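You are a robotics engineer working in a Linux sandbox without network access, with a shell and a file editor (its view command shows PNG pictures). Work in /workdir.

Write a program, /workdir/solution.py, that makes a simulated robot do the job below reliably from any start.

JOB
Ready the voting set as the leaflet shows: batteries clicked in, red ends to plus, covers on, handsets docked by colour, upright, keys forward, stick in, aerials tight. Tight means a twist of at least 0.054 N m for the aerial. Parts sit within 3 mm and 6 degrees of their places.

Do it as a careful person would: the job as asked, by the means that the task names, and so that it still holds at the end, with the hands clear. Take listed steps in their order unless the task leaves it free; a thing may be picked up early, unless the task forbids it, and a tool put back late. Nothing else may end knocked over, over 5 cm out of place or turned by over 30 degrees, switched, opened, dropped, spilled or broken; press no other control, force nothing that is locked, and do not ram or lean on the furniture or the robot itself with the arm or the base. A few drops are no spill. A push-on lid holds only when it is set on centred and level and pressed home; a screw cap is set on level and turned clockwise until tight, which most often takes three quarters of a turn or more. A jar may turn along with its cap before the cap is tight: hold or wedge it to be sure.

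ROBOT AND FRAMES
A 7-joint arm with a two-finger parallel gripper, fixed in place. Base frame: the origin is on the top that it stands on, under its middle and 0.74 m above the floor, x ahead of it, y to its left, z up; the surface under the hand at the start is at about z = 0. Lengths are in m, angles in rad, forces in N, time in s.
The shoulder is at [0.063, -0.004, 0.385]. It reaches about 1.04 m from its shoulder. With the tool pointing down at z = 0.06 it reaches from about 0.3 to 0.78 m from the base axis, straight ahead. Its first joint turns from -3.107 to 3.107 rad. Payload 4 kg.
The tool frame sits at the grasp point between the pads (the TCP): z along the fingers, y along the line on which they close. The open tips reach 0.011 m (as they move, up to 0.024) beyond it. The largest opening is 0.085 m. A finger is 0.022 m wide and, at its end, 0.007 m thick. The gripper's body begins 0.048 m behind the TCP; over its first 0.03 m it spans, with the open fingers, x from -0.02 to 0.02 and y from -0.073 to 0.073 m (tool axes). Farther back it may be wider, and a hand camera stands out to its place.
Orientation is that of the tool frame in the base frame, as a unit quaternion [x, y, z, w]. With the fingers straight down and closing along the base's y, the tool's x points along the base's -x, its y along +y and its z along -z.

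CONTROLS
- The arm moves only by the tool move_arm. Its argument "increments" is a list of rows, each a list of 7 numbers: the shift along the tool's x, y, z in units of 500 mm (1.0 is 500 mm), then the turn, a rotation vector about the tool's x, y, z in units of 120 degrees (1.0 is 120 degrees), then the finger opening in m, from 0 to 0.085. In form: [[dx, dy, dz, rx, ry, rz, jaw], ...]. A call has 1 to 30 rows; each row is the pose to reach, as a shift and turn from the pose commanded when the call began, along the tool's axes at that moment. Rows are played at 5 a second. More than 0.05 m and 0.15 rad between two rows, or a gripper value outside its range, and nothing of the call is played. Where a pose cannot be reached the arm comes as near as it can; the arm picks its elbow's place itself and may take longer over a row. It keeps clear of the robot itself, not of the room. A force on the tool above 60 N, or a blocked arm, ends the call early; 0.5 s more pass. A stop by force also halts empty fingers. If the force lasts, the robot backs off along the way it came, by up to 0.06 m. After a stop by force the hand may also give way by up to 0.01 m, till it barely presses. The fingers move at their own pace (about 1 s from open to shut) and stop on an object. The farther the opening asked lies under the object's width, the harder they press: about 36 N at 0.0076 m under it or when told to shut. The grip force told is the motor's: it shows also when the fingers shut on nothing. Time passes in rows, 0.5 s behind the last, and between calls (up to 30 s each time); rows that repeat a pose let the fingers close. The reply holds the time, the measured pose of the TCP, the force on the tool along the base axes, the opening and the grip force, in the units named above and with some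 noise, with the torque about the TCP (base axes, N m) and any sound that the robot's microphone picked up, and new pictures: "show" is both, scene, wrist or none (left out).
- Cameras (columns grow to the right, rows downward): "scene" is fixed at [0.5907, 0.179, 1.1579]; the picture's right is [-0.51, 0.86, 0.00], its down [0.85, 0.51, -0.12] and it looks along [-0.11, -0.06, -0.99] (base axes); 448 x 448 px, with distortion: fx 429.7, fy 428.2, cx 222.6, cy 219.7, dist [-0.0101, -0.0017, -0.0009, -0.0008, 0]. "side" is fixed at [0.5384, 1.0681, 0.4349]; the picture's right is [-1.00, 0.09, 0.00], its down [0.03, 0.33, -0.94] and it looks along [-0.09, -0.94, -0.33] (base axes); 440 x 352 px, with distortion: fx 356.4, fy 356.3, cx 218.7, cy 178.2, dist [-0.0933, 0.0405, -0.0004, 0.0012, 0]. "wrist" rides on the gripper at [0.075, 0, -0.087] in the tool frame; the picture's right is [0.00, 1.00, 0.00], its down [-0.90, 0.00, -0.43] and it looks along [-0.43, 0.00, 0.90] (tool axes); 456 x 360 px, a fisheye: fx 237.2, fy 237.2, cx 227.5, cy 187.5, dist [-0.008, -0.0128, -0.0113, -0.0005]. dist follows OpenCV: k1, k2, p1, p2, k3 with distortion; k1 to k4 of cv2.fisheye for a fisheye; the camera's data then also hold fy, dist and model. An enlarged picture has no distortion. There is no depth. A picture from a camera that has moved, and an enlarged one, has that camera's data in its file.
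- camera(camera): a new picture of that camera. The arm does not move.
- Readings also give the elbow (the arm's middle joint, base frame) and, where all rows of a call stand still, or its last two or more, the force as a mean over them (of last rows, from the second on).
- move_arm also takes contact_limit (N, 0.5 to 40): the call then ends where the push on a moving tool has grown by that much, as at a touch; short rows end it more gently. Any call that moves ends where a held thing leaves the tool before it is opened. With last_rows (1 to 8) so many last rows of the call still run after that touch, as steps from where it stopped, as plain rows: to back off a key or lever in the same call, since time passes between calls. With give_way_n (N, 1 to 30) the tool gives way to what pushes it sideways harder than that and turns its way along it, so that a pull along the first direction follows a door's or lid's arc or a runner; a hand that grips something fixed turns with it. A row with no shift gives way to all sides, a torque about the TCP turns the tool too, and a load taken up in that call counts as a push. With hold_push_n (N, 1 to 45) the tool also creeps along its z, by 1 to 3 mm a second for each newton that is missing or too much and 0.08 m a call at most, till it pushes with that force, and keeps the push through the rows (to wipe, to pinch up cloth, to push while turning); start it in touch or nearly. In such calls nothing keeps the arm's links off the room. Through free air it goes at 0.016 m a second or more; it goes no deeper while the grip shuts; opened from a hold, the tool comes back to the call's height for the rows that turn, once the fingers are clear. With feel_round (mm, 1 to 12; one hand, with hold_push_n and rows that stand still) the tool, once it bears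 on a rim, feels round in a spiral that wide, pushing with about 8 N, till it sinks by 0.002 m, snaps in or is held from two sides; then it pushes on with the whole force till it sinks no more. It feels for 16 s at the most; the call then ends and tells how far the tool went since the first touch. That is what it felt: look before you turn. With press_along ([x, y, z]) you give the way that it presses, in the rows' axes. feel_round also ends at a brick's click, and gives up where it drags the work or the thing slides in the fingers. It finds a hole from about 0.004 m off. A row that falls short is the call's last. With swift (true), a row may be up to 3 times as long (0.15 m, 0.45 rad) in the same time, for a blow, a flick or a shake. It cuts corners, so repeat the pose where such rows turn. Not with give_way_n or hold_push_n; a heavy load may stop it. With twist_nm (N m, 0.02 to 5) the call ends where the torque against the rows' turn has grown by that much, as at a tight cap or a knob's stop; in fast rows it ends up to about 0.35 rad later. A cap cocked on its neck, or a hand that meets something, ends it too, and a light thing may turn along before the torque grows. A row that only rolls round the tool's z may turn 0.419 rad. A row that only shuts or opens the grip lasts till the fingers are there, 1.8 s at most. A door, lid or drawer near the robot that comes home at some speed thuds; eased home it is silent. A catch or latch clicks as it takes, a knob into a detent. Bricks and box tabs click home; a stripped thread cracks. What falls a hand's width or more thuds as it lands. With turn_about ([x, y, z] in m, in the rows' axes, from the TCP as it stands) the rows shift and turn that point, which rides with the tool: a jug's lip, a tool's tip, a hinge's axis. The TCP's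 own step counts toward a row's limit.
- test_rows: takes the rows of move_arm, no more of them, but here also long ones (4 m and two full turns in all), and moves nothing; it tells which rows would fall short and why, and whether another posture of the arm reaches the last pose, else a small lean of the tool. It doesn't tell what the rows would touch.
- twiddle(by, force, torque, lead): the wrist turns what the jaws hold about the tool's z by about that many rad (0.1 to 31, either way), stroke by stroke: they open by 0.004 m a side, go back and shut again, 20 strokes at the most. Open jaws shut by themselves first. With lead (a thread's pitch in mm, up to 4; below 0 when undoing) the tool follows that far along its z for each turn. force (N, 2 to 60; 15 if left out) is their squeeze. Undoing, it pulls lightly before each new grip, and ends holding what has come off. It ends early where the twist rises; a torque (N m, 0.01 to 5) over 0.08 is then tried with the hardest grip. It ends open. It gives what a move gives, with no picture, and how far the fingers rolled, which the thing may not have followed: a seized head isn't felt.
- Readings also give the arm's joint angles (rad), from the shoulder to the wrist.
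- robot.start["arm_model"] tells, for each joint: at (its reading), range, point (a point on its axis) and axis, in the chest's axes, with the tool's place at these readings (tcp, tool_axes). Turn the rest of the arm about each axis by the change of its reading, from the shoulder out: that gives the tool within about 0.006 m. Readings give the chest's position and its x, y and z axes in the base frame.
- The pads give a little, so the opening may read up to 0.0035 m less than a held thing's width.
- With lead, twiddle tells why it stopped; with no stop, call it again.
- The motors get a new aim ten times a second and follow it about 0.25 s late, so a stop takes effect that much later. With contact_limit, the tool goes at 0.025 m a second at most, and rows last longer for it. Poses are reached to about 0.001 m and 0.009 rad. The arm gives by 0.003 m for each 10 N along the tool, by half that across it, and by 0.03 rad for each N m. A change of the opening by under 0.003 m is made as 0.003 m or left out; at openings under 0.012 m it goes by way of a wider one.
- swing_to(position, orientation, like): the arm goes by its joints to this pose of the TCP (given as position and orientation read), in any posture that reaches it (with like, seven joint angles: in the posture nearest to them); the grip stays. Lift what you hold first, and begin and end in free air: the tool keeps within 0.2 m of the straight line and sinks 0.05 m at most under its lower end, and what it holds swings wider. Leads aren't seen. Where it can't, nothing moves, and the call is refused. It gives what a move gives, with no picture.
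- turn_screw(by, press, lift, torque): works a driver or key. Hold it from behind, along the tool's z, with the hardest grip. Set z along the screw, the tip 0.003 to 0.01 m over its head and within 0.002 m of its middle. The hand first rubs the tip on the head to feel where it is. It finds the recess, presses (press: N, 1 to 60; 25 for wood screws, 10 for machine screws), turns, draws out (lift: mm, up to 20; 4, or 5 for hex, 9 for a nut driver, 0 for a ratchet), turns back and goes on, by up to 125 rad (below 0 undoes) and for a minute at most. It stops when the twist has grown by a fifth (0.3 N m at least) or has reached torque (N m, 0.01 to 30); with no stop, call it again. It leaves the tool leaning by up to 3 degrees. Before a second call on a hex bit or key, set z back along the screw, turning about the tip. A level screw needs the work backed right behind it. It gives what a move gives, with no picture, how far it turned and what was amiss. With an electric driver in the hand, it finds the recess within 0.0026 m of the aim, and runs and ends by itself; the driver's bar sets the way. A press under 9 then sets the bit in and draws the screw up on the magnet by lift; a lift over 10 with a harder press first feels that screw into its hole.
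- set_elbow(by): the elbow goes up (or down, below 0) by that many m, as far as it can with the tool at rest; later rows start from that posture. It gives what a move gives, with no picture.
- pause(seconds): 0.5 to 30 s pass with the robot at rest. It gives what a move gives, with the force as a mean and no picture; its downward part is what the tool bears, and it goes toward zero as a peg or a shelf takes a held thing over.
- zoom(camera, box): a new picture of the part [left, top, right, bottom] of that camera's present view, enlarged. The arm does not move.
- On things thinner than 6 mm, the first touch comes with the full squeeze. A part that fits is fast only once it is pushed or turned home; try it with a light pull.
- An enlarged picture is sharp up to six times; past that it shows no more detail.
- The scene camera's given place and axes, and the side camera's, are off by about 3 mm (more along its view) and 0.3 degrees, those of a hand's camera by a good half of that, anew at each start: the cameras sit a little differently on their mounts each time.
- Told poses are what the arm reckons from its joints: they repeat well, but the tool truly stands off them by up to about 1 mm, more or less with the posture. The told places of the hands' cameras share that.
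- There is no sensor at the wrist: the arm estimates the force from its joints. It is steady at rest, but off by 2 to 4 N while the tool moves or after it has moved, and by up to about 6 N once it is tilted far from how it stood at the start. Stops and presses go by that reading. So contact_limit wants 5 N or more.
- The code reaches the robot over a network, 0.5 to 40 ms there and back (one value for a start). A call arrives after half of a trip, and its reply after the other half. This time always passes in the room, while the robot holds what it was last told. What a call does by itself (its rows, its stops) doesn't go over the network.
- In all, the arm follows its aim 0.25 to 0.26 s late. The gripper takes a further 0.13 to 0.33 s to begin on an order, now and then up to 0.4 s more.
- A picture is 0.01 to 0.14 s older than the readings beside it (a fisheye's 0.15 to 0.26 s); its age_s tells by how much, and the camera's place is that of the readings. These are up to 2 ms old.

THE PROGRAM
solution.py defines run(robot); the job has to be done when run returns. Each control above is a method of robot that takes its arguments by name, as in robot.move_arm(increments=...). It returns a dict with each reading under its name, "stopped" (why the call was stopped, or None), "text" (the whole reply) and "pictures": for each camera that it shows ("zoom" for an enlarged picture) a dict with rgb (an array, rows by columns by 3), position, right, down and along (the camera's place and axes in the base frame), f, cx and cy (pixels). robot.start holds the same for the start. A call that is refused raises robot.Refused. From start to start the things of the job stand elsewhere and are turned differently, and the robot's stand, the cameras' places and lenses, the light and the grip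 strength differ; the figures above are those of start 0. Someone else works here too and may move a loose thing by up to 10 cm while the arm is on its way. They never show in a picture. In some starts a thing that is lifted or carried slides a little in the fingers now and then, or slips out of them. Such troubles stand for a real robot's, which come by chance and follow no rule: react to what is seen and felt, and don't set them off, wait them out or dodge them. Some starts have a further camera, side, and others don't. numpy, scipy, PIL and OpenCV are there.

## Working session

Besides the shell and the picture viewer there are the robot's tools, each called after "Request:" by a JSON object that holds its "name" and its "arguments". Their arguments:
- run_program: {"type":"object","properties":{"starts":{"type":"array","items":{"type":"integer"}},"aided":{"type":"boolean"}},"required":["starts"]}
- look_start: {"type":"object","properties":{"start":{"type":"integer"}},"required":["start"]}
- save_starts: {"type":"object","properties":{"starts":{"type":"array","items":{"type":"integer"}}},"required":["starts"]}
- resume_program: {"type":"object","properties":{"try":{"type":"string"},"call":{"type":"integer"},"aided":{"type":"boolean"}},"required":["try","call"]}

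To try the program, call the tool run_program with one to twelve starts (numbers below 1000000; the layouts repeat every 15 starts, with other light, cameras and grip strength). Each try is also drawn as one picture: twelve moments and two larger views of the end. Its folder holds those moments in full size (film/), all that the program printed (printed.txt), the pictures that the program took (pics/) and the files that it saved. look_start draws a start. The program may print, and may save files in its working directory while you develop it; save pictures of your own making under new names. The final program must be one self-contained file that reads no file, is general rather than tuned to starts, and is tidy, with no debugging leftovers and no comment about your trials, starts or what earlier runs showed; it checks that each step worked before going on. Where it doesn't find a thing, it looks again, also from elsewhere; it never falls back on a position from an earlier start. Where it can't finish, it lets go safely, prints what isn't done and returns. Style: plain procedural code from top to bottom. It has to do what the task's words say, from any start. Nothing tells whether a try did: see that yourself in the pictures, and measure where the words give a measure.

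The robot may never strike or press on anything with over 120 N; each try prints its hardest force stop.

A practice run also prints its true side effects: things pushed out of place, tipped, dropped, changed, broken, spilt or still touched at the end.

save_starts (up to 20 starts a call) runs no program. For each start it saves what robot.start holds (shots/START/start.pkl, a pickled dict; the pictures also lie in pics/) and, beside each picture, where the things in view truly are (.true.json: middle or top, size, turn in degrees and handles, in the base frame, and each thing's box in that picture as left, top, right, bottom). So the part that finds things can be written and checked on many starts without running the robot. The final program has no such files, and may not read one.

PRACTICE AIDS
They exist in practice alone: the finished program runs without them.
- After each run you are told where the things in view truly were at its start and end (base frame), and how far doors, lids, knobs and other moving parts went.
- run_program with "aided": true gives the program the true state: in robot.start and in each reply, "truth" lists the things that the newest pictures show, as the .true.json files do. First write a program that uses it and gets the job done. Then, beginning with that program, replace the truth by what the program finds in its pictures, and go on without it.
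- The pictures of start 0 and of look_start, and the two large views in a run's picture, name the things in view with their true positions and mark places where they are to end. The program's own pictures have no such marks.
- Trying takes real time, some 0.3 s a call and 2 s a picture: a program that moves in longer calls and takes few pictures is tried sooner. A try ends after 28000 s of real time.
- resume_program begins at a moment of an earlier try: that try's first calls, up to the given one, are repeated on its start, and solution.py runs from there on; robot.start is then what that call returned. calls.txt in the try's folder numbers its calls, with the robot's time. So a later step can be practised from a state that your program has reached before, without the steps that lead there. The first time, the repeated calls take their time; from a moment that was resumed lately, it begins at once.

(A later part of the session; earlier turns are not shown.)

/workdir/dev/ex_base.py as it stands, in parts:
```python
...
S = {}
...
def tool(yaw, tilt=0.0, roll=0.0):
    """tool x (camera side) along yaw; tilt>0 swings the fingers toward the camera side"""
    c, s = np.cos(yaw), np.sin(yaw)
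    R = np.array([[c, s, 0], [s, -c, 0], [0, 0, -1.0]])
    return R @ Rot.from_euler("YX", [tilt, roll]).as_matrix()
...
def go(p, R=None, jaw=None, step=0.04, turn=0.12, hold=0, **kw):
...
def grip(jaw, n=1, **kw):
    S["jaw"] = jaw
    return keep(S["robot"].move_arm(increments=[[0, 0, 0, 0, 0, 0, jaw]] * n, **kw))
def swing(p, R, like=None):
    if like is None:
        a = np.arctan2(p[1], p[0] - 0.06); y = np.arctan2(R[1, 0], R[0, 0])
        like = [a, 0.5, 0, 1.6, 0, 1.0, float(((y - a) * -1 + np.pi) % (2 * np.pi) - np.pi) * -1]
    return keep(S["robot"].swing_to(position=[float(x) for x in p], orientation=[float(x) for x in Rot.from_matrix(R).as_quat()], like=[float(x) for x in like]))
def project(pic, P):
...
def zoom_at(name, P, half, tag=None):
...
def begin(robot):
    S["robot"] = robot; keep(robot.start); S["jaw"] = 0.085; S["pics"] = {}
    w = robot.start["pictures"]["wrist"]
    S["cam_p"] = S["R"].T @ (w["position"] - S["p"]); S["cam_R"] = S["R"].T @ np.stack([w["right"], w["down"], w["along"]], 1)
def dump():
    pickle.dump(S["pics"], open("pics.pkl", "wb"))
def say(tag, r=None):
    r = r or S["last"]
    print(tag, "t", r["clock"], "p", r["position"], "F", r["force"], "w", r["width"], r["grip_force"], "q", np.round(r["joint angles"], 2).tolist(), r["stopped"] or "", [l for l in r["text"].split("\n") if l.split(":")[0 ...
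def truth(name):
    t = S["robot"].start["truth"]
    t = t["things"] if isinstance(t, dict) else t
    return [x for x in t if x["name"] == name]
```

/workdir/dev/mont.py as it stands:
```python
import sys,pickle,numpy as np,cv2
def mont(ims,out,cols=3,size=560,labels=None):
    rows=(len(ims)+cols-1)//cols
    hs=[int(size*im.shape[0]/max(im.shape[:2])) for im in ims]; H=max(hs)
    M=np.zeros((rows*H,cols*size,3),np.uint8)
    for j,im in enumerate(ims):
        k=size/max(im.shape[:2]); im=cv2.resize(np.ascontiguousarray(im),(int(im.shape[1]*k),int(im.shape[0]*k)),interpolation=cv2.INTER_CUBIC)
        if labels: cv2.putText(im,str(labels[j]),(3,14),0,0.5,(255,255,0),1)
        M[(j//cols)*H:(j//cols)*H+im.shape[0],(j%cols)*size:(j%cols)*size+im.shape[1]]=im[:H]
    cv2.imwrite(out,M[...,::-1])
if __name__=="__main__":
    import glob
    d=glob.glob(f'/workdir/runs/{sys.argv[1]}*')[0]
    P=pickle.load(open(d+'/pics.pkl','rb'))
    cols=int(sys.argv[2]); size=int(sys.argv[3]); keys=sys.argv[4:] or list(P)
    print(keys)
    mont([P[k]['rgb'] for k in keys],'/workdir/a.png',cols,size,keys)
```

View /workdir/a.png

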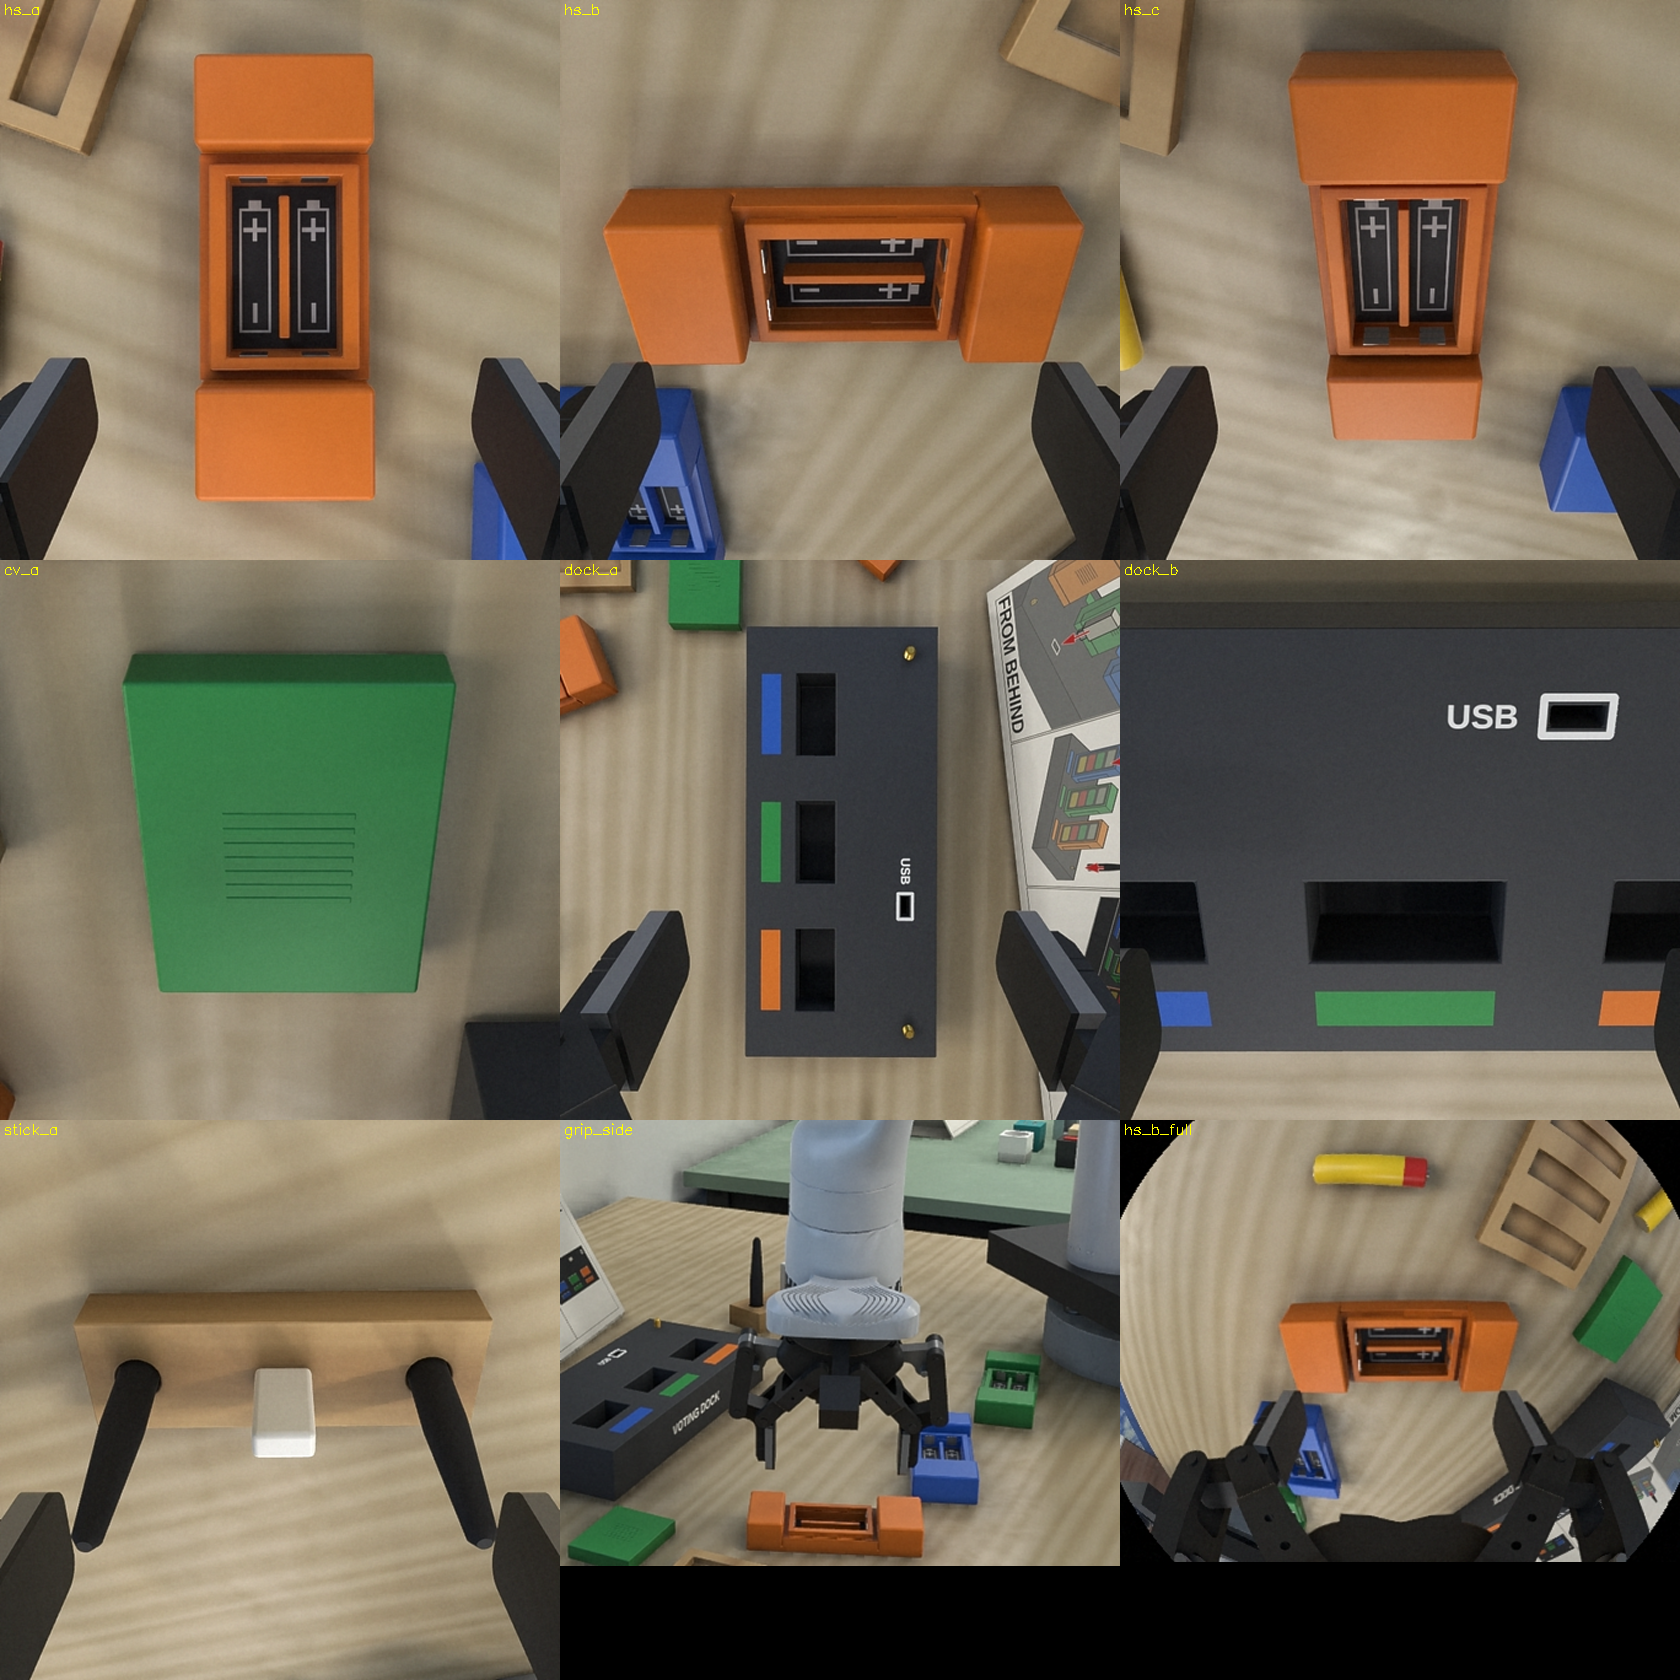

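```bash
cd /workdir/dev; cat > rect.py <<'EOF'
import numpy as np,cv2,pickle,glob
from ex_base import project
from mont import mont
def load(n): return pickle.load(open(glob.glob(f'/workdir/runs/{n}*')[0]+'/pics.pkl','rb'))
def rect(pic,o,ex,ey,xr,yr,res=0.0002,grid=0.005):
    xs=np.arange(xr[0],xr[1],res); ys=np.arange(yr[1],yr[0],-res)
    X,Y=np.meshgrid(xs,ys); P=np.array(o)+X[...,None]*np.array(ex)+Y[...,None]*np.array(ey)
    uv=project(pic,P.reshape(-1,3)).reshape(*X.shape,2).astype(np.float32)
    im=cv2.remap(pic['rgb'],uv[...,0],uv[...,1],cv2.INTER_CUBIC)
    if grid:
        for g in np.arange(np.ceil(xr[0]/grid),xr[1]/grid):
            c=int(round((g*grid-xr[0])/res)); 
            if c<im.shape[1]:
                im[::6,c]=(0,255,255)
                if g%2==0: cv2.putText(im,f'{g*grid*1000:.0f}',(c-8,im.shape[0]-4),0,0.4,(255,255,0),1)
        for g in np.arange(np.ceil(yr[0]/grid),yr[1]/grid):
            c=int(round((yr[1]-g*grid)/res))
            if c<im.shape[0]:
                im[c,::6]=(0,255,255)
                if g%2==0: cv2.putText(im,f'{g*grid*1000:.0f}',(2,c+4),0,0.4,(255,255,0),1)
    return im
def flat(pic,c,yaw,z,xr,yr,**k):
    y=np.radians(yaw); return rect(pic,[c[0],c[1],z],[np.cos(y),np.sin(y),0],[-np.sin(y),np.cos(y),0],xr,yr,**k)
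def save(ims,out='/workdir/a.png',axis=0):
    if axis==0:
        W=max(i.shape[1] for i in ims); M=np.concatenate([np.pad(i,((0,0),(0,W-i.shape[1]),(0,0))) for i in ims],0)
    else:
        H=max(i.shape[0] for i in ims); M=np.concatenate([np.pad(i,((0,H-i.shape[0]),(0,0),(0,0))) for i in ims],1)
    if out: cv2.imwrite(out,M[...,::-1])
    return M
EOF
python3 -c "
from rect import *
P=load('004')
c=[0.452,0.229]
ims=[flat(P[k],c,-25,0.023,(-0.068,0.068),(-0.033,0.033),res=0.00014) for k in ['hs_a','hs_b','hs_c']]
save(ims)
"
```

```text
(no output)
```

View /workdir/a.png

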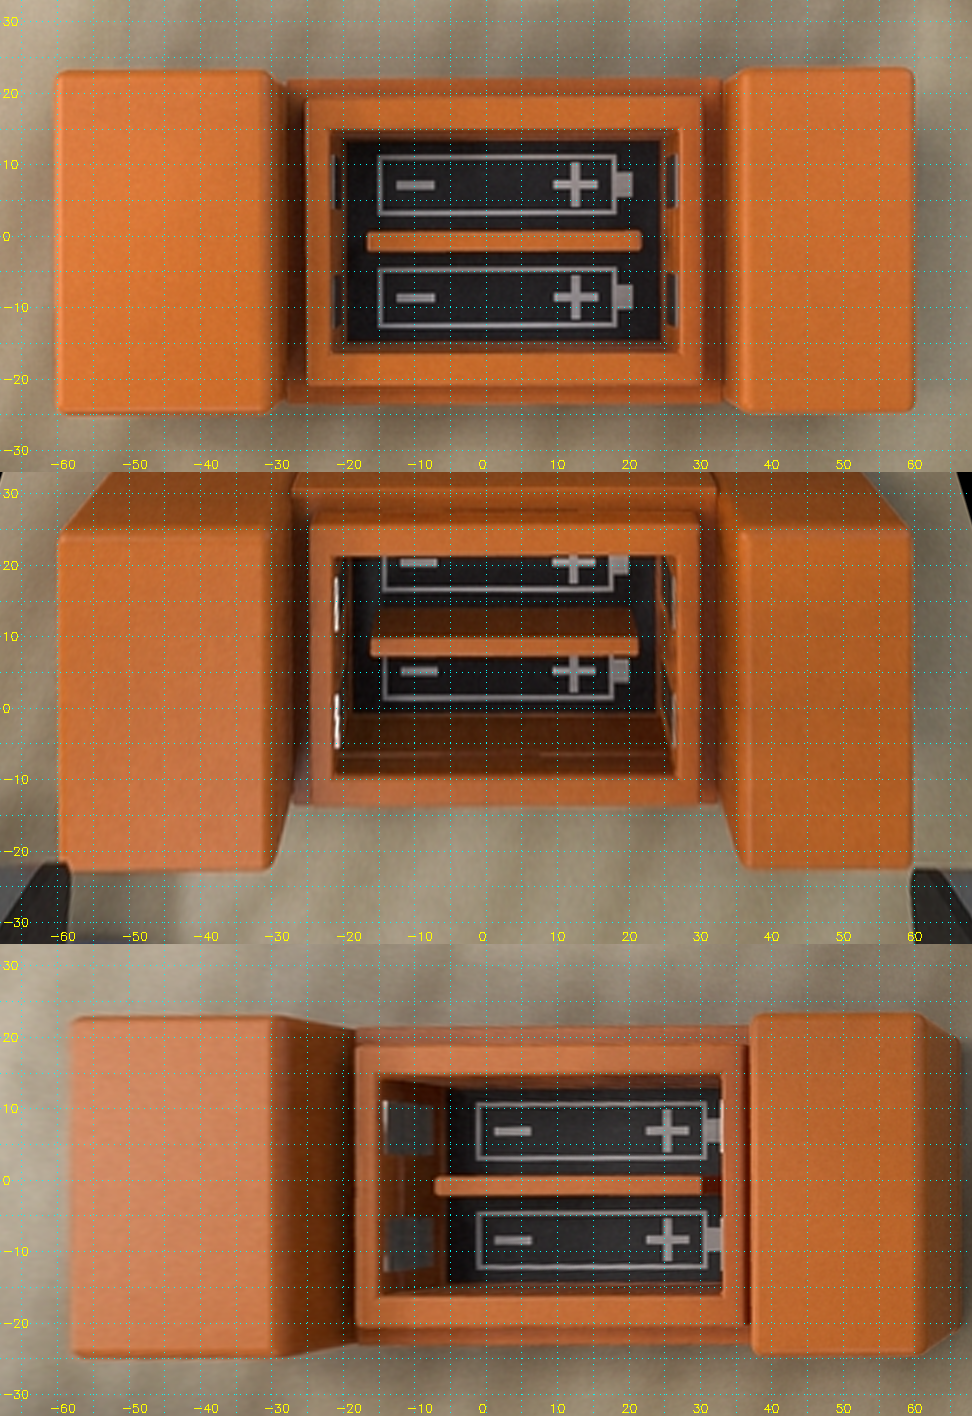

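```bash
cd /workdir/dev; python3 -c "
from rect import *
P=load('004')
c=[0.532,-0.010]
ims=[flat(P['dock_a'],c,-136,0.045,(-0.14,0.14),(-0.065,0.065),res=0.0002,grid=0.01),flat(P['dock_b'],c,-136,0.045,(-0.07,0.07),(-0.065,0.065),res=0.0002,grid=0.01)]
save(ims)
import pickle
from scipy.spatial.transform import Rotation as Rot
A=[]
for i in range(15):
    s=pickle.load(open(f'../shots/{i}/start.pkl','rb')); w=s['pictures']['wrist']; R=Rot.from_quat(s['orientation']).as_matrix()
    C=np.stack([w['right'],w['down'],w['along']],1)
    A.append(np.r_[R.T@(w['position']-s['position']),(R.T@C).ravel(),C.T@(np.array(s['position'])-w['position'])])
    if i<4: print(w['f'],w['cx'],w['cy'],w['dist'])
print(np.round(np.mean(A,0),5),np.round(np.std(A,0),5))
"
```

```text
237.2 227.5 187.5 [-0.008  -0.0128 -0.0113 -0.0005]
237.2 227.5 187.5 [-0.008  -0.0128 -0.0113 -0.0005]
237.2 227.5 187.5 [-0.008  -0.0128 -0.0113 -0.0005]
237.2 227.5 187.5 [-0.008  -0.0128 -0.0113 -0.0005]
[ 7.5140e-02 -2.0000e-05 -8.6670e-02 -1.1000e-04 -9.0280e-01 -4.3008e-01
  1.0000e+00 -1.6000e-04  1.2000e-04 -1.8000e-04 -4.3009e-01  9.0281e-01
  1.0000e-05  3.0560e-02  1.1056e-01] [3.70e-04 3.40e-04 1.60e-04 1.27e-03 5.00e-04 1.03e-03 1.00e-05 1.20e-03
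 9.60e-04 9.00e-04 1.03e-03 5.00e-04 3.30e-04 3.40e-04 2.00e-04]
```

View /workdir/a.png

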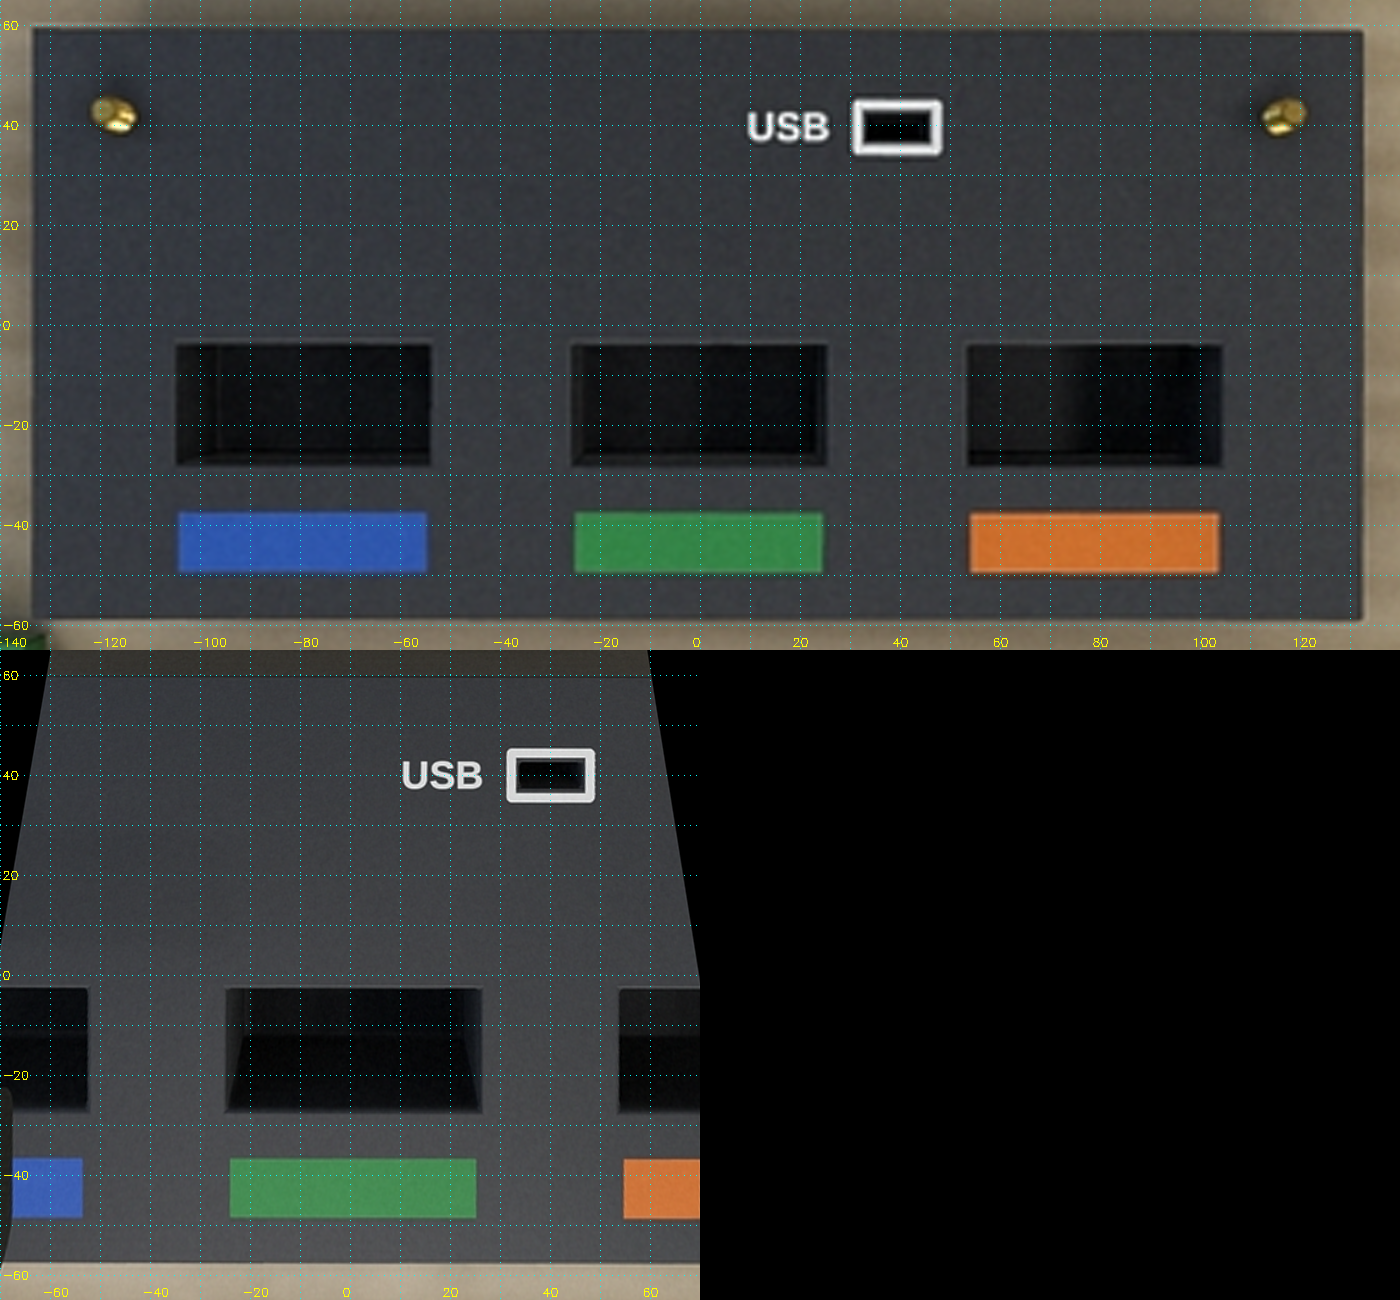

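```bash
cd /workdir/dev; python3 - <<'EOF'
s=open('ex_base.py').read()
s=s.replace('''    print(tag, "t",''','''    log(tag, "t",''').replace('def dump():','''LOG = []
def log(*a):
    LOG.append(" ".join(str(x) for x in a)); open("log.txt", "w").write("\\n".join(LOG) + "\\n")
def dump():''')
s=s.replace('''S["cam_p"] = S["R"].T @ (w["position"] - S["p"]); S["cam_R"] = S["R"].T @ np.stack([w["right"], w["down"], w["along"]], 1)''','''S["cam_p"] = np.array([0.0751, 0, -0.0867]); S["cam_R"] = np.array([[0, -0.9028, -0.4301], [1, 0, 0], [0, -0.4301, 0.9028]])''')
open('ex_base.py','w').write(s)
EOF
cat > ex2.py <<'EOF'
def run(robot):
    begin(robot)
    def look(P, yaw, dist, half, tag, tilt=0.0):
        R = tool(yaw, tilt)
        p = np.array(P) - R @ S["cam_R"][:, 2] * dist - R @ S["cam_p"]
        swing([p[0], p[1], 0.17], R); r = go(p, R, hold=3); say(tag)
        zoom_at("wrist", P, half, tag)
        go([p[0], p[1], 0.17])
    def near(y, c):
        a = np.arctan2(c[1], c[0] - 0.06)
        return sorted([y + k * np.pi / 2 for k in range(4)], key=lambda v: -np.cos(v - a))[:3]
    r = swing([0.5, 0.3, 0.15], tool(0.0)); say("swing")
    go([0.5, 0.3, 0.09])
    for w in (0.085, 0.05, 0.014, 0.0):
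        grip(w); grip(w, 3); say("w")
        zoom_at("wrist", S["p"] + S["R"] @ [0, 0, 0.008], w / 2 + 0.02, f"f{w}")
        if w in (0.05, 0.0): zoom_at("side", S["p"] + [0, 0, 0.07], 0.12, f"side{w}")
    go([0.5, 0.3, 0.09], tool(np.pi / 2), hold=2)
    for w in (0.0, 0.05, 0.085):
        grip(w); grip(w, 3); zoom_at("side", S["p"] + [0, 0, 0.04], 0.085, f"front{w}")
    go([0.5, 0.3, 0.17])
    h = truth("voting dock")[0]; c = np.array(h["centre"]); y = np.radians(h["yaw"]); c[2] = 0.045
    for k, a in enumerate(near(y, c)):
        look(c, a, 0.2, 0.14, f"dock{k}")
    look(c, near(y, c)[0], 0.25, 0.15, f"dock3", tilt=0.44)
    h = truth("orange voting handset")[0]; c = np.array(h["centre"]); y = np.radians(h["yaw"])
    for k, a in enumerate(near(y, c)):
        look(c, a, 0.16, 0.07, f"hs{k}")
    h = truth("green battery cover")[0]; c = np.array(h["centre"]); y = np.radians(h["yaw"])
    for k, a in enumerate(near(y, c)[:2]):
        look(c, a, 0.16, 0.05, f"cv{k}")
    h = min(truth("battery"), key=lambda t: np.hypot(t["centre"][0] - 0.45, t["centre"][1] - 0.3)); c = np.array(h["centre"]); y = np.radians(h["yaw"]); log(h)
    for k, a in enumerate(near(y, c)[:2]):
        look(c, a, 0.16, 0.04, f"bt{k}")
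    S["pics"]["truth"] = robot.start["truth"]
    dump()
EOF
cat ex_base.py ex2.py > ../solution.py
```

```text
(no output)
```

Request:
{"name": "run_program", "arguments": {"starts": [8,2,9], "aided": true}}

```text
start 8: the program ran to its end; ended at 117 s after 71 calls; force stops 0; side effects: none; picture: runs/005_start8/film.png
truly, at the start (base frame, m): voting dock middle [0.532, -0.01, 0.027], turned -136.0 degrees; blue voting handset middle [0.324, 0.155, 0.012], turned -116.0 degrees; green voting handset middle [0.2, 0.052, 0.012], turned -125.0 degrees; orange voting handset middle [0.452, 0.229, 0.012], turned -25.0 degrees; battery middle [0.586, 0.42, 0.007], turned 54.0 degrees; battery middle [0.644, 0.258, 0.007], turned 21.0 degrees; blue battery cover middle [0.826, 0.295, 0.006], turned 168.0 degrees; battery middle [0.492, 0.409, 0.007], turned 36.0 degrees; battery middle [0.54, 0.369, 0.007], turned 82.0 degrees; green battery cover middle [0.599, 0.189, 0.006], turned -137.0 degrees; battery middle [0.481, 0.32, 0.007], turned -30.0 degrees; battery middle [0.717, 0.296, 0.007], turned 56.0 degrees; orange battery cover middle [0.711, 0.134, 0.006], turned -86.0 degrees; aerial middle [0.343, -0.21, 0.05], turned -155.0 degrees; aerial middle [0.253, -0.253, 0.05], turned -155.0 degrees; receiver stick middle [0.298, -0.232, 0.035], turned -155.0 degrees
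truly, at the end (base frame, m): voting dock middle [0.532, -0.01, 0.027], turned -136.0 degrees; blue voting handset middle [0.324, 0.155, 0.012], turned -116.0 degrees; green voting handset middle [0.2, 0.052, 0.012], turned -125.0 degrees; orange voting handset middle [0.452, 0.229, 0.012], turned -25.0 degrees; battery middle [0.586, 0.42, 0.007], turned 54.0 degrees; battery middle [0.644, 0.258, 0.007], turned 21.0 degrees; blue battery cover middle [0.826, 0.295, 0.006], turned 168.0 degrees; battery middle [0.492, 0.409, 0.007], turned 36.0 degrees; battery middle [0.54, 0.369, 0.007], turned 82.0 degrees; green battery cover middle [0.599, 0.189, 0.006], turned -137.0 degrees; battery middle [0.481, 0.32, 0.007], turned -30.0 degrees; battery middle [0.717, 0.296, 0.007], turned 56.0 degrees; orange battery cover middle [0.711, 0.134, 0.006], turned -86.0 degrees; aerial middle [0.343, -0.21, 0.05], turned -155.0 degrees; aerial middle [0.253, -0.253, 0.05], turned -155.0 degrees; receiver stick middle [0.298, -0.232, 0.035], turned -155.0 degrees

start 2: the program ran to its end; ended at 112 s after 71 calls; force stops 0; side effects: none; picture: runs/005_start2/film.png
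truly, at the start (base frame, m): voting dock middle [0.488, 0.038, 0.027], turned 28.0 degrees; blue voting handset middle [0.361, 0.137, 0.012], turned -139.0 degrees; green voting handset middle [0.216, 0.164, 0.012], turned -106.0 degrees; orange voting handset middle [0.472, 0.241, 0.012], turned -141.0 degrees; battery middle [0.465, 0.362, 0.007], turned -128.0 degrees; battery middle [0.874, 0.329, 0.007], turned -164.0 degrees; blue battery cover middle [0.65, 0.304, 0.006], turned 24.0 degrees; battery middle [0.601, 0.499, 0.007], turned -92.0 degrees; battery middle [0.665, 0.144, 0.007], turned -131.0 degrees; green battery cover middle [0.599, 0.212, 0.006], turned -66.0 degrees; battery middle [0.345, 0.359, 0.007], turned 101.0 degrees; battery middle [0.29, 0.256, 0.007], turned 75.0 degrees; orange battery cover middle [0.788, 0.218, 0.006], turned -139.0 degrees; aerial middle [0.4, -0.14, 0.05], turned -154.0 degrees; aerial middle [0.311, -0.184, 0.05], turned -154.0 degrees; receiver stick middle [0.356, -0.162, 0.035], turned -154.0 degrees
truly, at the end (base frame, m): voting dock middle [0.488, 0.038, 0.027], turned 28.0 degrees; blue voting handset middle [0.361, 0.137, 0.012], turned -139.0 degrees; green voting handset middle [0.216, 0.164, 0.012], turned -106.0 degrees; orange voting handset middle [0.472, 0.241, 0.012], turned -141.0 degrees; battery middle [0.465, 0.362, 0.007], turned -128.0 degrees; battery middle [0.874, 0.329, 0.007], turned -164.0 degrees; blue battery cover middle [0.65, 0.304, 0.006], turned 24.0 degrees; battery middle [0.601, 0.499, 0.007], turned -92.0 degrees; battery middle [0.665, 0.144, 0.007], turned -131.0 degrees; green battery cover middle [0.599, 0.212, 0.006], turned -66.0 degrees; battery middle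 [0.345, 0.359, 0.007], turned 101.0 degrees; battery middle [0.29, 0.256, 0.007], turned 75.0 degrees; orange battery cover middle [0.788, 0.218, 0.006], turned -139.0 degrees; aerial middle [0.4, -0.14, 0.05], turned -154.0 degrees; aerial middle [0.311, -0.184, 0.05], turned -154.0 degrees; receiver stick middle [0.356, -0.162, 0.035], turned -154.0 degrees

start 9: the program ran to its end; ended at 114 s after 71 calls; force stops 0; side effects: none; picture: runs/005_start9/film.png
truly, at the start (base frame, m): voting dock middle [0.47, -0.031, 0.027], turned -118.0 degrees; blue voting handset middle [0.297, 0.038, 0.012], turned -120.0 degrees; green voting handset middle [0.201, -0.152, 0.012], turned -144.0 degrees; orange voting handset middle [0.33, 0.202, 0.012], turned -137.0 degrees; battery middle [0.401, 0.136, 0.007], turned -171.0 degrees; battery middle [0.872, 0.236, 0.007], turned 99.0 degrees; blue battery cover middle [0.686, 0.424, 0.006], turned -41.0 degrees; battery middle [0.69, 0.152, 0.007], turned -50.0 degrees; battery middle [0.689, 0.054, 0.007], turned 169.0 degrees; green battery cover middle [0.6, 0.122, 0.006], turned -132.0 degrees; battery middle [0.758, 0.165, 0.007], turned -34.0 degrees; battery middle [0.444, 0.336, 0.007], turned 85.0 degrees; orange battery cover middle [0.697, 0.234, 0.006], turned -142.0 degrees; aerial middle [0.344, -0.232, 0.05], turned -165.0 degrees; aerial middle [0.247, -0.257, 0.05], turned -165.0 degrees; receiver stick middle [0.296, -0.244, 0.035], turned -165.0 degrees
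truly, at the end (base frame, m): voting dock middle [0.47, -0.031, 0.027], turned -118.0 degrees; blue voting handset middle [0.297, 0.038, 0.012], turned -120.0 degrees; green voting handset middle [0.201, -0.152, 0.012], turned -144.0 degrees; orange voting handset middle [0.33, 0.202, 0.012], turned -137.0 degrees; battery middle [0.401, 0.136, 0.007], turned -171.0 degrees; battery middle [0.872, 0.236, 0.007], turned 99.0 degrees; blue battery cover middle [0.686, 0.424, 0.006], turned -41.0 degrees; battery middle [0.69, 0.152, 0.007], turned -50.0 degrees; battery middle [0.689, 0.054, 0.007], turned 169.0 degrees; green battery cover middle [0.6, 0.122, 0.006], turned -132.0 degrees; battery middle [0.758, 0.165, 0.007], turned -34.0 degrees; battery middle [0.444, 0.336, 0.007], turned 85.0 degrees; orange battery cover middle [0.697, 0.234, 0.006], turned -142.0 degrees; aerial middle [0.344, -0.232, 0.05], turned -165.0 degrees; aerial middle [0.247, -0.257, 0.05], turned -165.0 degrees; receiver stick middle [0.296, -0.244, 0.035], turned -165.0 degrees
```

```bash
ls /workdir/runs/
```

```text
002_start2
004_start8
005_start2
005_start8
005_start9
```

```bash
cd /workdir/dev; python3 mont.py 005_start8 3 456 f0.085 f0.05 f0.014 f0.0 side0.05 side0.0 front0.0 front0.05 front0.085; grep -E '^(w|swing)' ../runs/005_start8/log.txt | cut -c1-150
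```

```text
['f0.085', 'f0.05', 'f0.014', 'f0.0', 'side0.05', 'side0.0', 'front0.0', 'front0.05', 'front0.085']
swing t 5.9 p [0.4995, 0.3009, 0.1496] F [0.3, -1.9, -0.3] w 0.0851 0.0 q [0.6, 0.81, -0.0, 1.52, 0.01, 0.82, -0.6]  []
w t 8.7 p [0.5007, 0.2996, 0.0903] F [0.3, -0.5, 0.5] w 0.0851 0.0 q [0.59, 0.91, -0.0, 1.54, 0.01, 0.69, -0.6]  ['mean force: [0.31, -0.53, 0.56]', "
w t 11.4 p [0.5007, 0.2996, 0.0903] F [0.3, -0.5, 0.6] w 0.0504 0.1 q [0.59, 0.91, -0.0, 1.54, 0.01, 0.69, -0.6]  ['mean force: [0.31, -0.53, 0.55]', 
w t 14.1 p [0.5007, 0.2995, 0.0903] F [0.3, -0.5, 0.5] w 0.0143 0.0 q [0.59, 0.91, -0.0, 1.54, 0.01, 0.69, -0.6]  ['mean force: [0.32, -0.51, 0.54]', 
w t 16.4 p [0.5007, 0.2995, 0.0902] F [0.3, -0.5, 0.6] w 0.0 32.5 q [0.59, 0.91, -0.0, 1.54, 0.01, 0.69, -0.6]  ['mean force: [0.33, -0.5, 0.54]', "jo
```

View /workdir/a.png

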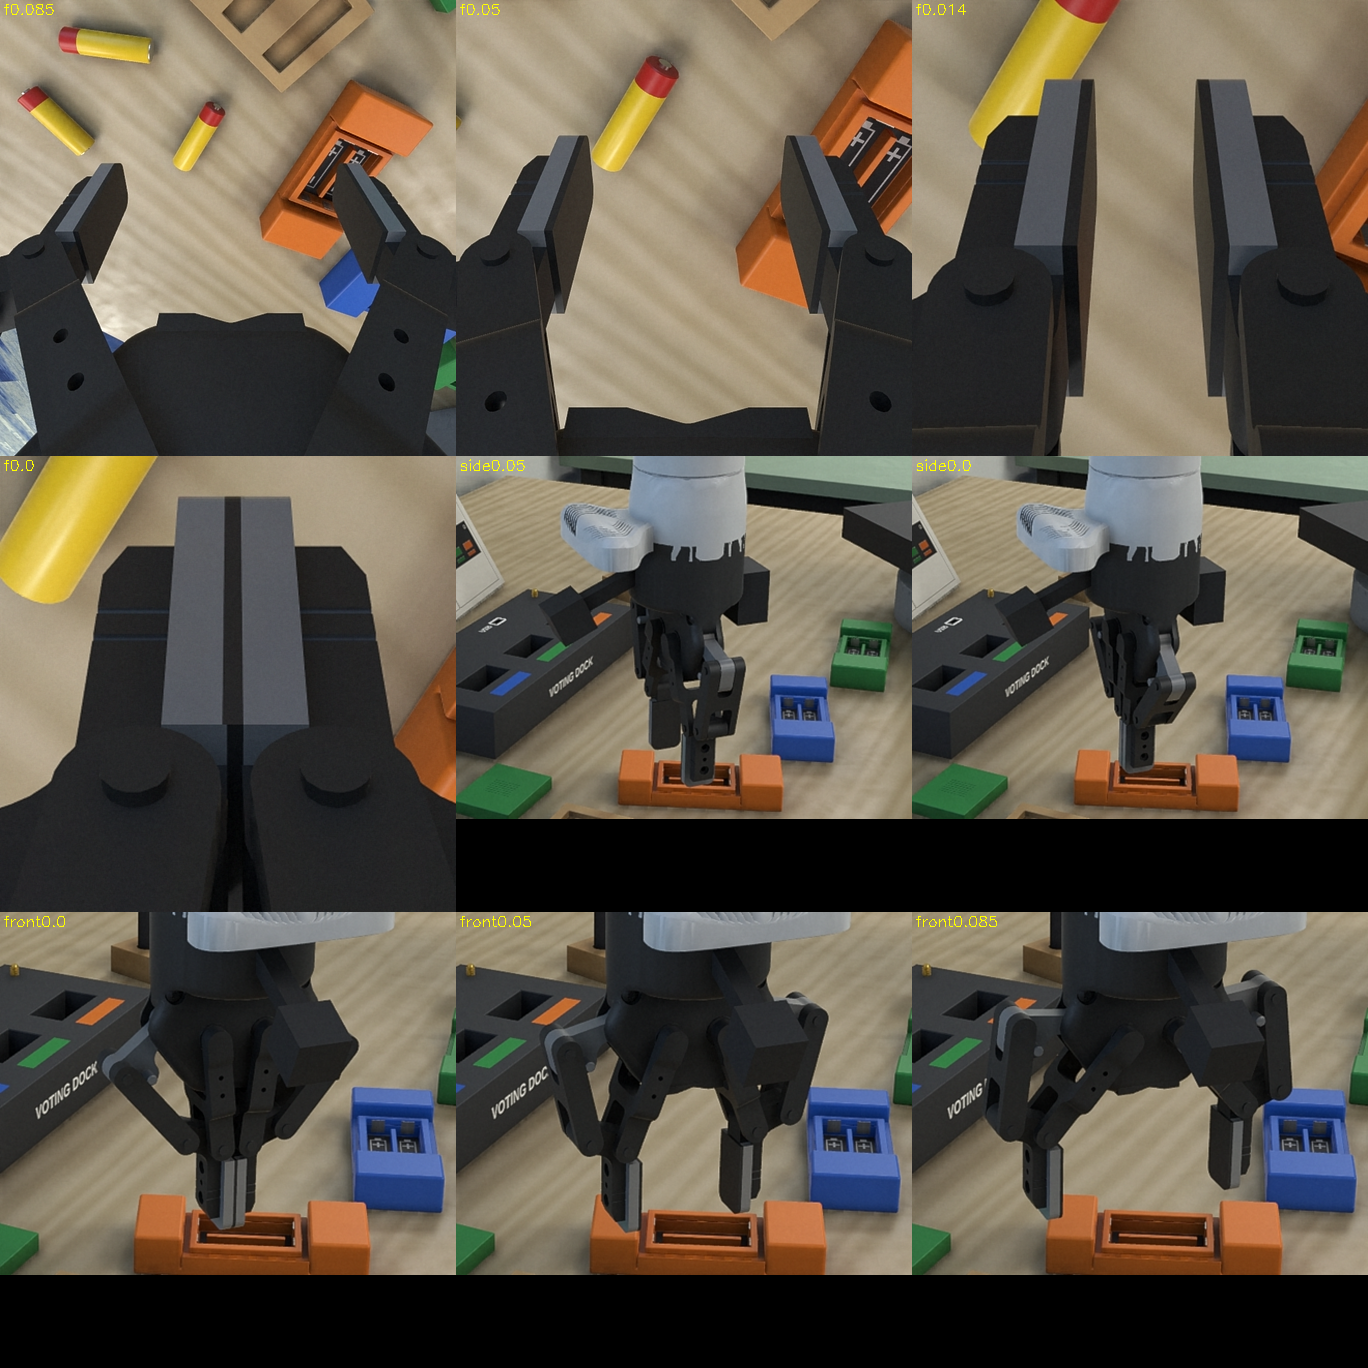

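```bash
cd /workdir/dev; cat > calib.py <<'EOF'
import numpy as np,cv2,pickle
from scipy.optimize import least_squares
from scipy.spatial.transform import Rotation as Rot
from rect import *
CP=np.array([0.0751,0,-0.0867]); CR=np.array([[0,-0.9028,-0.4301],[1,0,0],[0,-0.4301,0.9028]])
def corr(pic,he):
    C=np.stack([pic['right'],pic['down'],pic['along']],1); q=dict(pic)
    q['position']=pic['position']+C@he[:3]; C=C@Rot.from_rotvec(he[3:6]).as_matrix()
    q['right'],q['down'],q['along']=C.T; return q
def rect_pts(cx,cy,sx,sy,n=6):
    P=[];N=[]
    for t in (np.arange(n)+0.5)/n*1.6-0.8:
        for s in (1,-1):
            P+= [[cx+t*sx/2,cy+s*sy/2,0],[cx+s*sx/2,cy+t*sy/2,0]]; N+=[[0,s,0],[s,0,0]]
    return np.array(P),np.array(N,float)
def dock(d):
    L=[(0,0,d[0],d[1],-1)]+[(k*d[2],d[3],d[4],d[5],1) for k in (-1,0,1)]+[(k*d[2],d[6],d[7],d[8],-1) for k in (-1,0,1)]+[(d[9],d[10],d[11],d[12],1),(d[9],d[10],d[13],d[14],-1)]
    P=[];N=[];I=[]
    for i,l in enumerate(L):
        p,n=rect_pts(*l[:4]); P.append(p);N.append(n*l[4]);I+=[i]*len(p)
    return np.concatenate(P),np.concatenate(N),np.array(I)
D0=np.array([270,120,80,-44,50,12,-16,52,25,40,40,18,11,13.4,6.2])/1000
def place(x,P,vec=False):
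    R=Rot.from_euler('z',x[3]).as_matrix(); return P@R.T+(0 if vec else x[:3])
def edges(pic,P,N,rng,feat):
    u=project(pic,P); T=np.cross(N,[0,0,1.]); t=project(pic,P+T*1e-4)-u; n=np.stack([t[:,1],-t[:,0]],1); n/=np.linalg.norm(n,axis=1)[:,None]
    n*=np.sign(((project(pic,P+N*1e-4)-u)*n).sum(1))[:,None]
    s=np.arange(-rng,rng+.01,0.5); t=np.stack([n[:,1],-n[:,0]],1)
    pr=0
    for k in (-1,0,1):
        G=(u[:,None]+s[None,:,None]*n[:,None]+k*t[:,None]).astype(np.float32); pr=pr+cv2.remap(feat,G[...,0],G[...,1],cv2.INTER_CUBIC)
    g=pr[:,:-2]-pr[:,2:]; k=np.clip(g.argmax(1),1,g.shape[1]-2); i=np.arange(len(u))
    a,b,c=g[i,k-1],g[i,k],g[i,k+1]; off=s[k+1]+0.5*np.clip(0.5*(a-c)/(a-2*b+c-1e-9),-1,1)
    ok=(b>15)&(u.min(1)>6)&(u.max(1)<feat.shape[0]-6)
    return u+off[:,None]*n,n,ok
res={}
for run in ['005_start8','005_start2','005_start9']:
    Pk=load(run); t=Pk['truth'][0]; x=np.r_[t['centre'][:2],0.045,np.radians(t['yaw'])]; he=np.zeros(6); d=D0.copy()
    keys=['dock0','dock1','dock2','dock3']
    for it,rng in enumerate([9,5,3,2,2]):
        obs=[]
        for k in keys:
            pic=corr(Pk[k],he); P,N,I=dock(d)
            f=cv2.GaussianBlur(Pk[k]['rgb'].max(2).astype(np.float32),(0,0),0.6)
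            e,n,ok=edges(pic,place(x,P),place(x,N,True),rng,f)
            if it<2: ok&=(I>0)&(I<4)|(I==7)
            obs.append((e,n,ok))
        def F(v):
            P,N,I=dock(v[10:] if it>2 else D0); W=place(v[:4],P)
            return np.concatenate([(((project(corr(Pk[k],v[4:10]),W)-e)*n).sum(1))[ok] for k,(e,n,ok) in zip(keys,obs)]+[(v[10:]-D0)*100,[(v[12]-0.08)*1e6]])
        r=least_squares(F,np.r_[x,he,d],loss='cauchy',f_scale=0.4,x_scale=1e-3); x,he,d=r.x[:4],r.x[4:10],r.x[10:]
    print(run,'pose',np.round(x[:3]*1000,2),round(np.degrees(x[3]),2),t['centre'],'he',np.round(he*1000,2),'med',np.median(abs(r.fun)).round(2)); print(np.round(d*1000,2))
    res[run]=he
    for k,(e,n,ok) in zip(keys,obs):
        P,N,I=dock(d)
        r=least_squares(lambda v:(((project(corr(Pk[k],he),place(v,P))-e)*n).sum(1))[ok],x,loss='cauchy',f_scale=0.4,x_scale=1e-3)
        print('   ',k,np.round((r.x-x)*1000,2),np.median(abs(r.fun)).round(2),ok.sum())
pickle.dump(res,open('he.pkl','wb'))
EOF
python3 calib.py
```

```text
005_start8 pose [531.93 -10.53  43.97] -136.38 [0.532, -0.01, 0.027] he [ 0.61 -0.89 -2.   -5.5  -3.15  4.5 ] med 0.09
[269.26 119.5   80.   -44.19  50.14  12.22 -16.33  51.7   24.65  40.03
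  39.93  18.17  11.2   13.63   6.62]
    dock0 [-0.11 -0.06 -0.17 -0.66] 0.09 199
    dock1 [-0.03  0.09 -0.06 -0.52] 0.08 216
    dock2 [ 0.09 -0.03  0.25 -0.41] 0.08 216
    dock3 [-0.04 -0.03  0.02  0.76] 0.06 198
005_start2 pose [487.6   37.66  43.24] 27.86 [0.488, 0.038, 0.027] he [ 1.88 -0.19  1.85 -4.99 -3.17  9.22] med 0.12
[269.   119.73  80.   -43.86  50.58  12.58 -15.64  51.13  24.01  39.98
  40.22  18.83  11.88  12.93   5.72]
    dock0 [ 0.08  0.01  0.21 -0.21] 0.09 214
    dock1 [ 0.02  0.01  0.25 -0.62] 0.1 207
    dock2 [-0.02 -0.08 -0.36 -0.92] 0.11 206
    dock3 [ 0.02 -0.05 -0.23  0.95] 0.09 214
005_start9 pose [469.49 -29.33  43.23] -117.44 [0.47, -0.031, 0.027] he [ 0.73 -0.79 -4.32 -0.7   1.   -1.71] med 0.08
[269.26 119.59  80.   -44.12  50.08  12.16 -16.2   51.73  24.82  40.02
  39.99  18.02  11.15  13.74   6.79]
    dock0 [ 0.43 -0.07  0.71  0.02] 0.11 199
    dock1 [-0.04 -0.05 -0.15  0.66] 0.07 216
    dock2 [-0.04  0.01  0.05 -0.09] 0.05 216
    dock3 [-0.   -0.   -0.38 -0.73] 0.07 194
```

```bash
cd /workdir/dev; cat > fing.py <<'EOF'
from rect import *
import pickle
from scipy.spatial.transform import Rotation as Rot
CP=np.array([0.0751,0,-0.0867]); CR=np.array([[0,-0.9028,-0.4301],[1,0,0],[0,-0.4301,0.9028]])
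HE=pickle.load(open('he.pkl','rb'))
rows=[]
for run,he in HE.items():
    Pk=load(run); ims=[]
    for k,w in (('f0.0',0.015),('f0.014',0.02),('f0.05',0.036)):
        q=dict(Pk[k]); q['position']=CP+CR@he[:3]; q['right'],q['down'],q['along']=(CR@Rot.from_rotvec(he[3:]).as_matrix()).T
        ims.append(rect(q,[0.011,0,0],[0,1,0],[0,0,1],(-w,w),(-0.018,0.028),res=0.0001))
    rows.append(save(ims,None,1))
save(rows)
EOF
python3 fing.py
```

```text
(no output)
```

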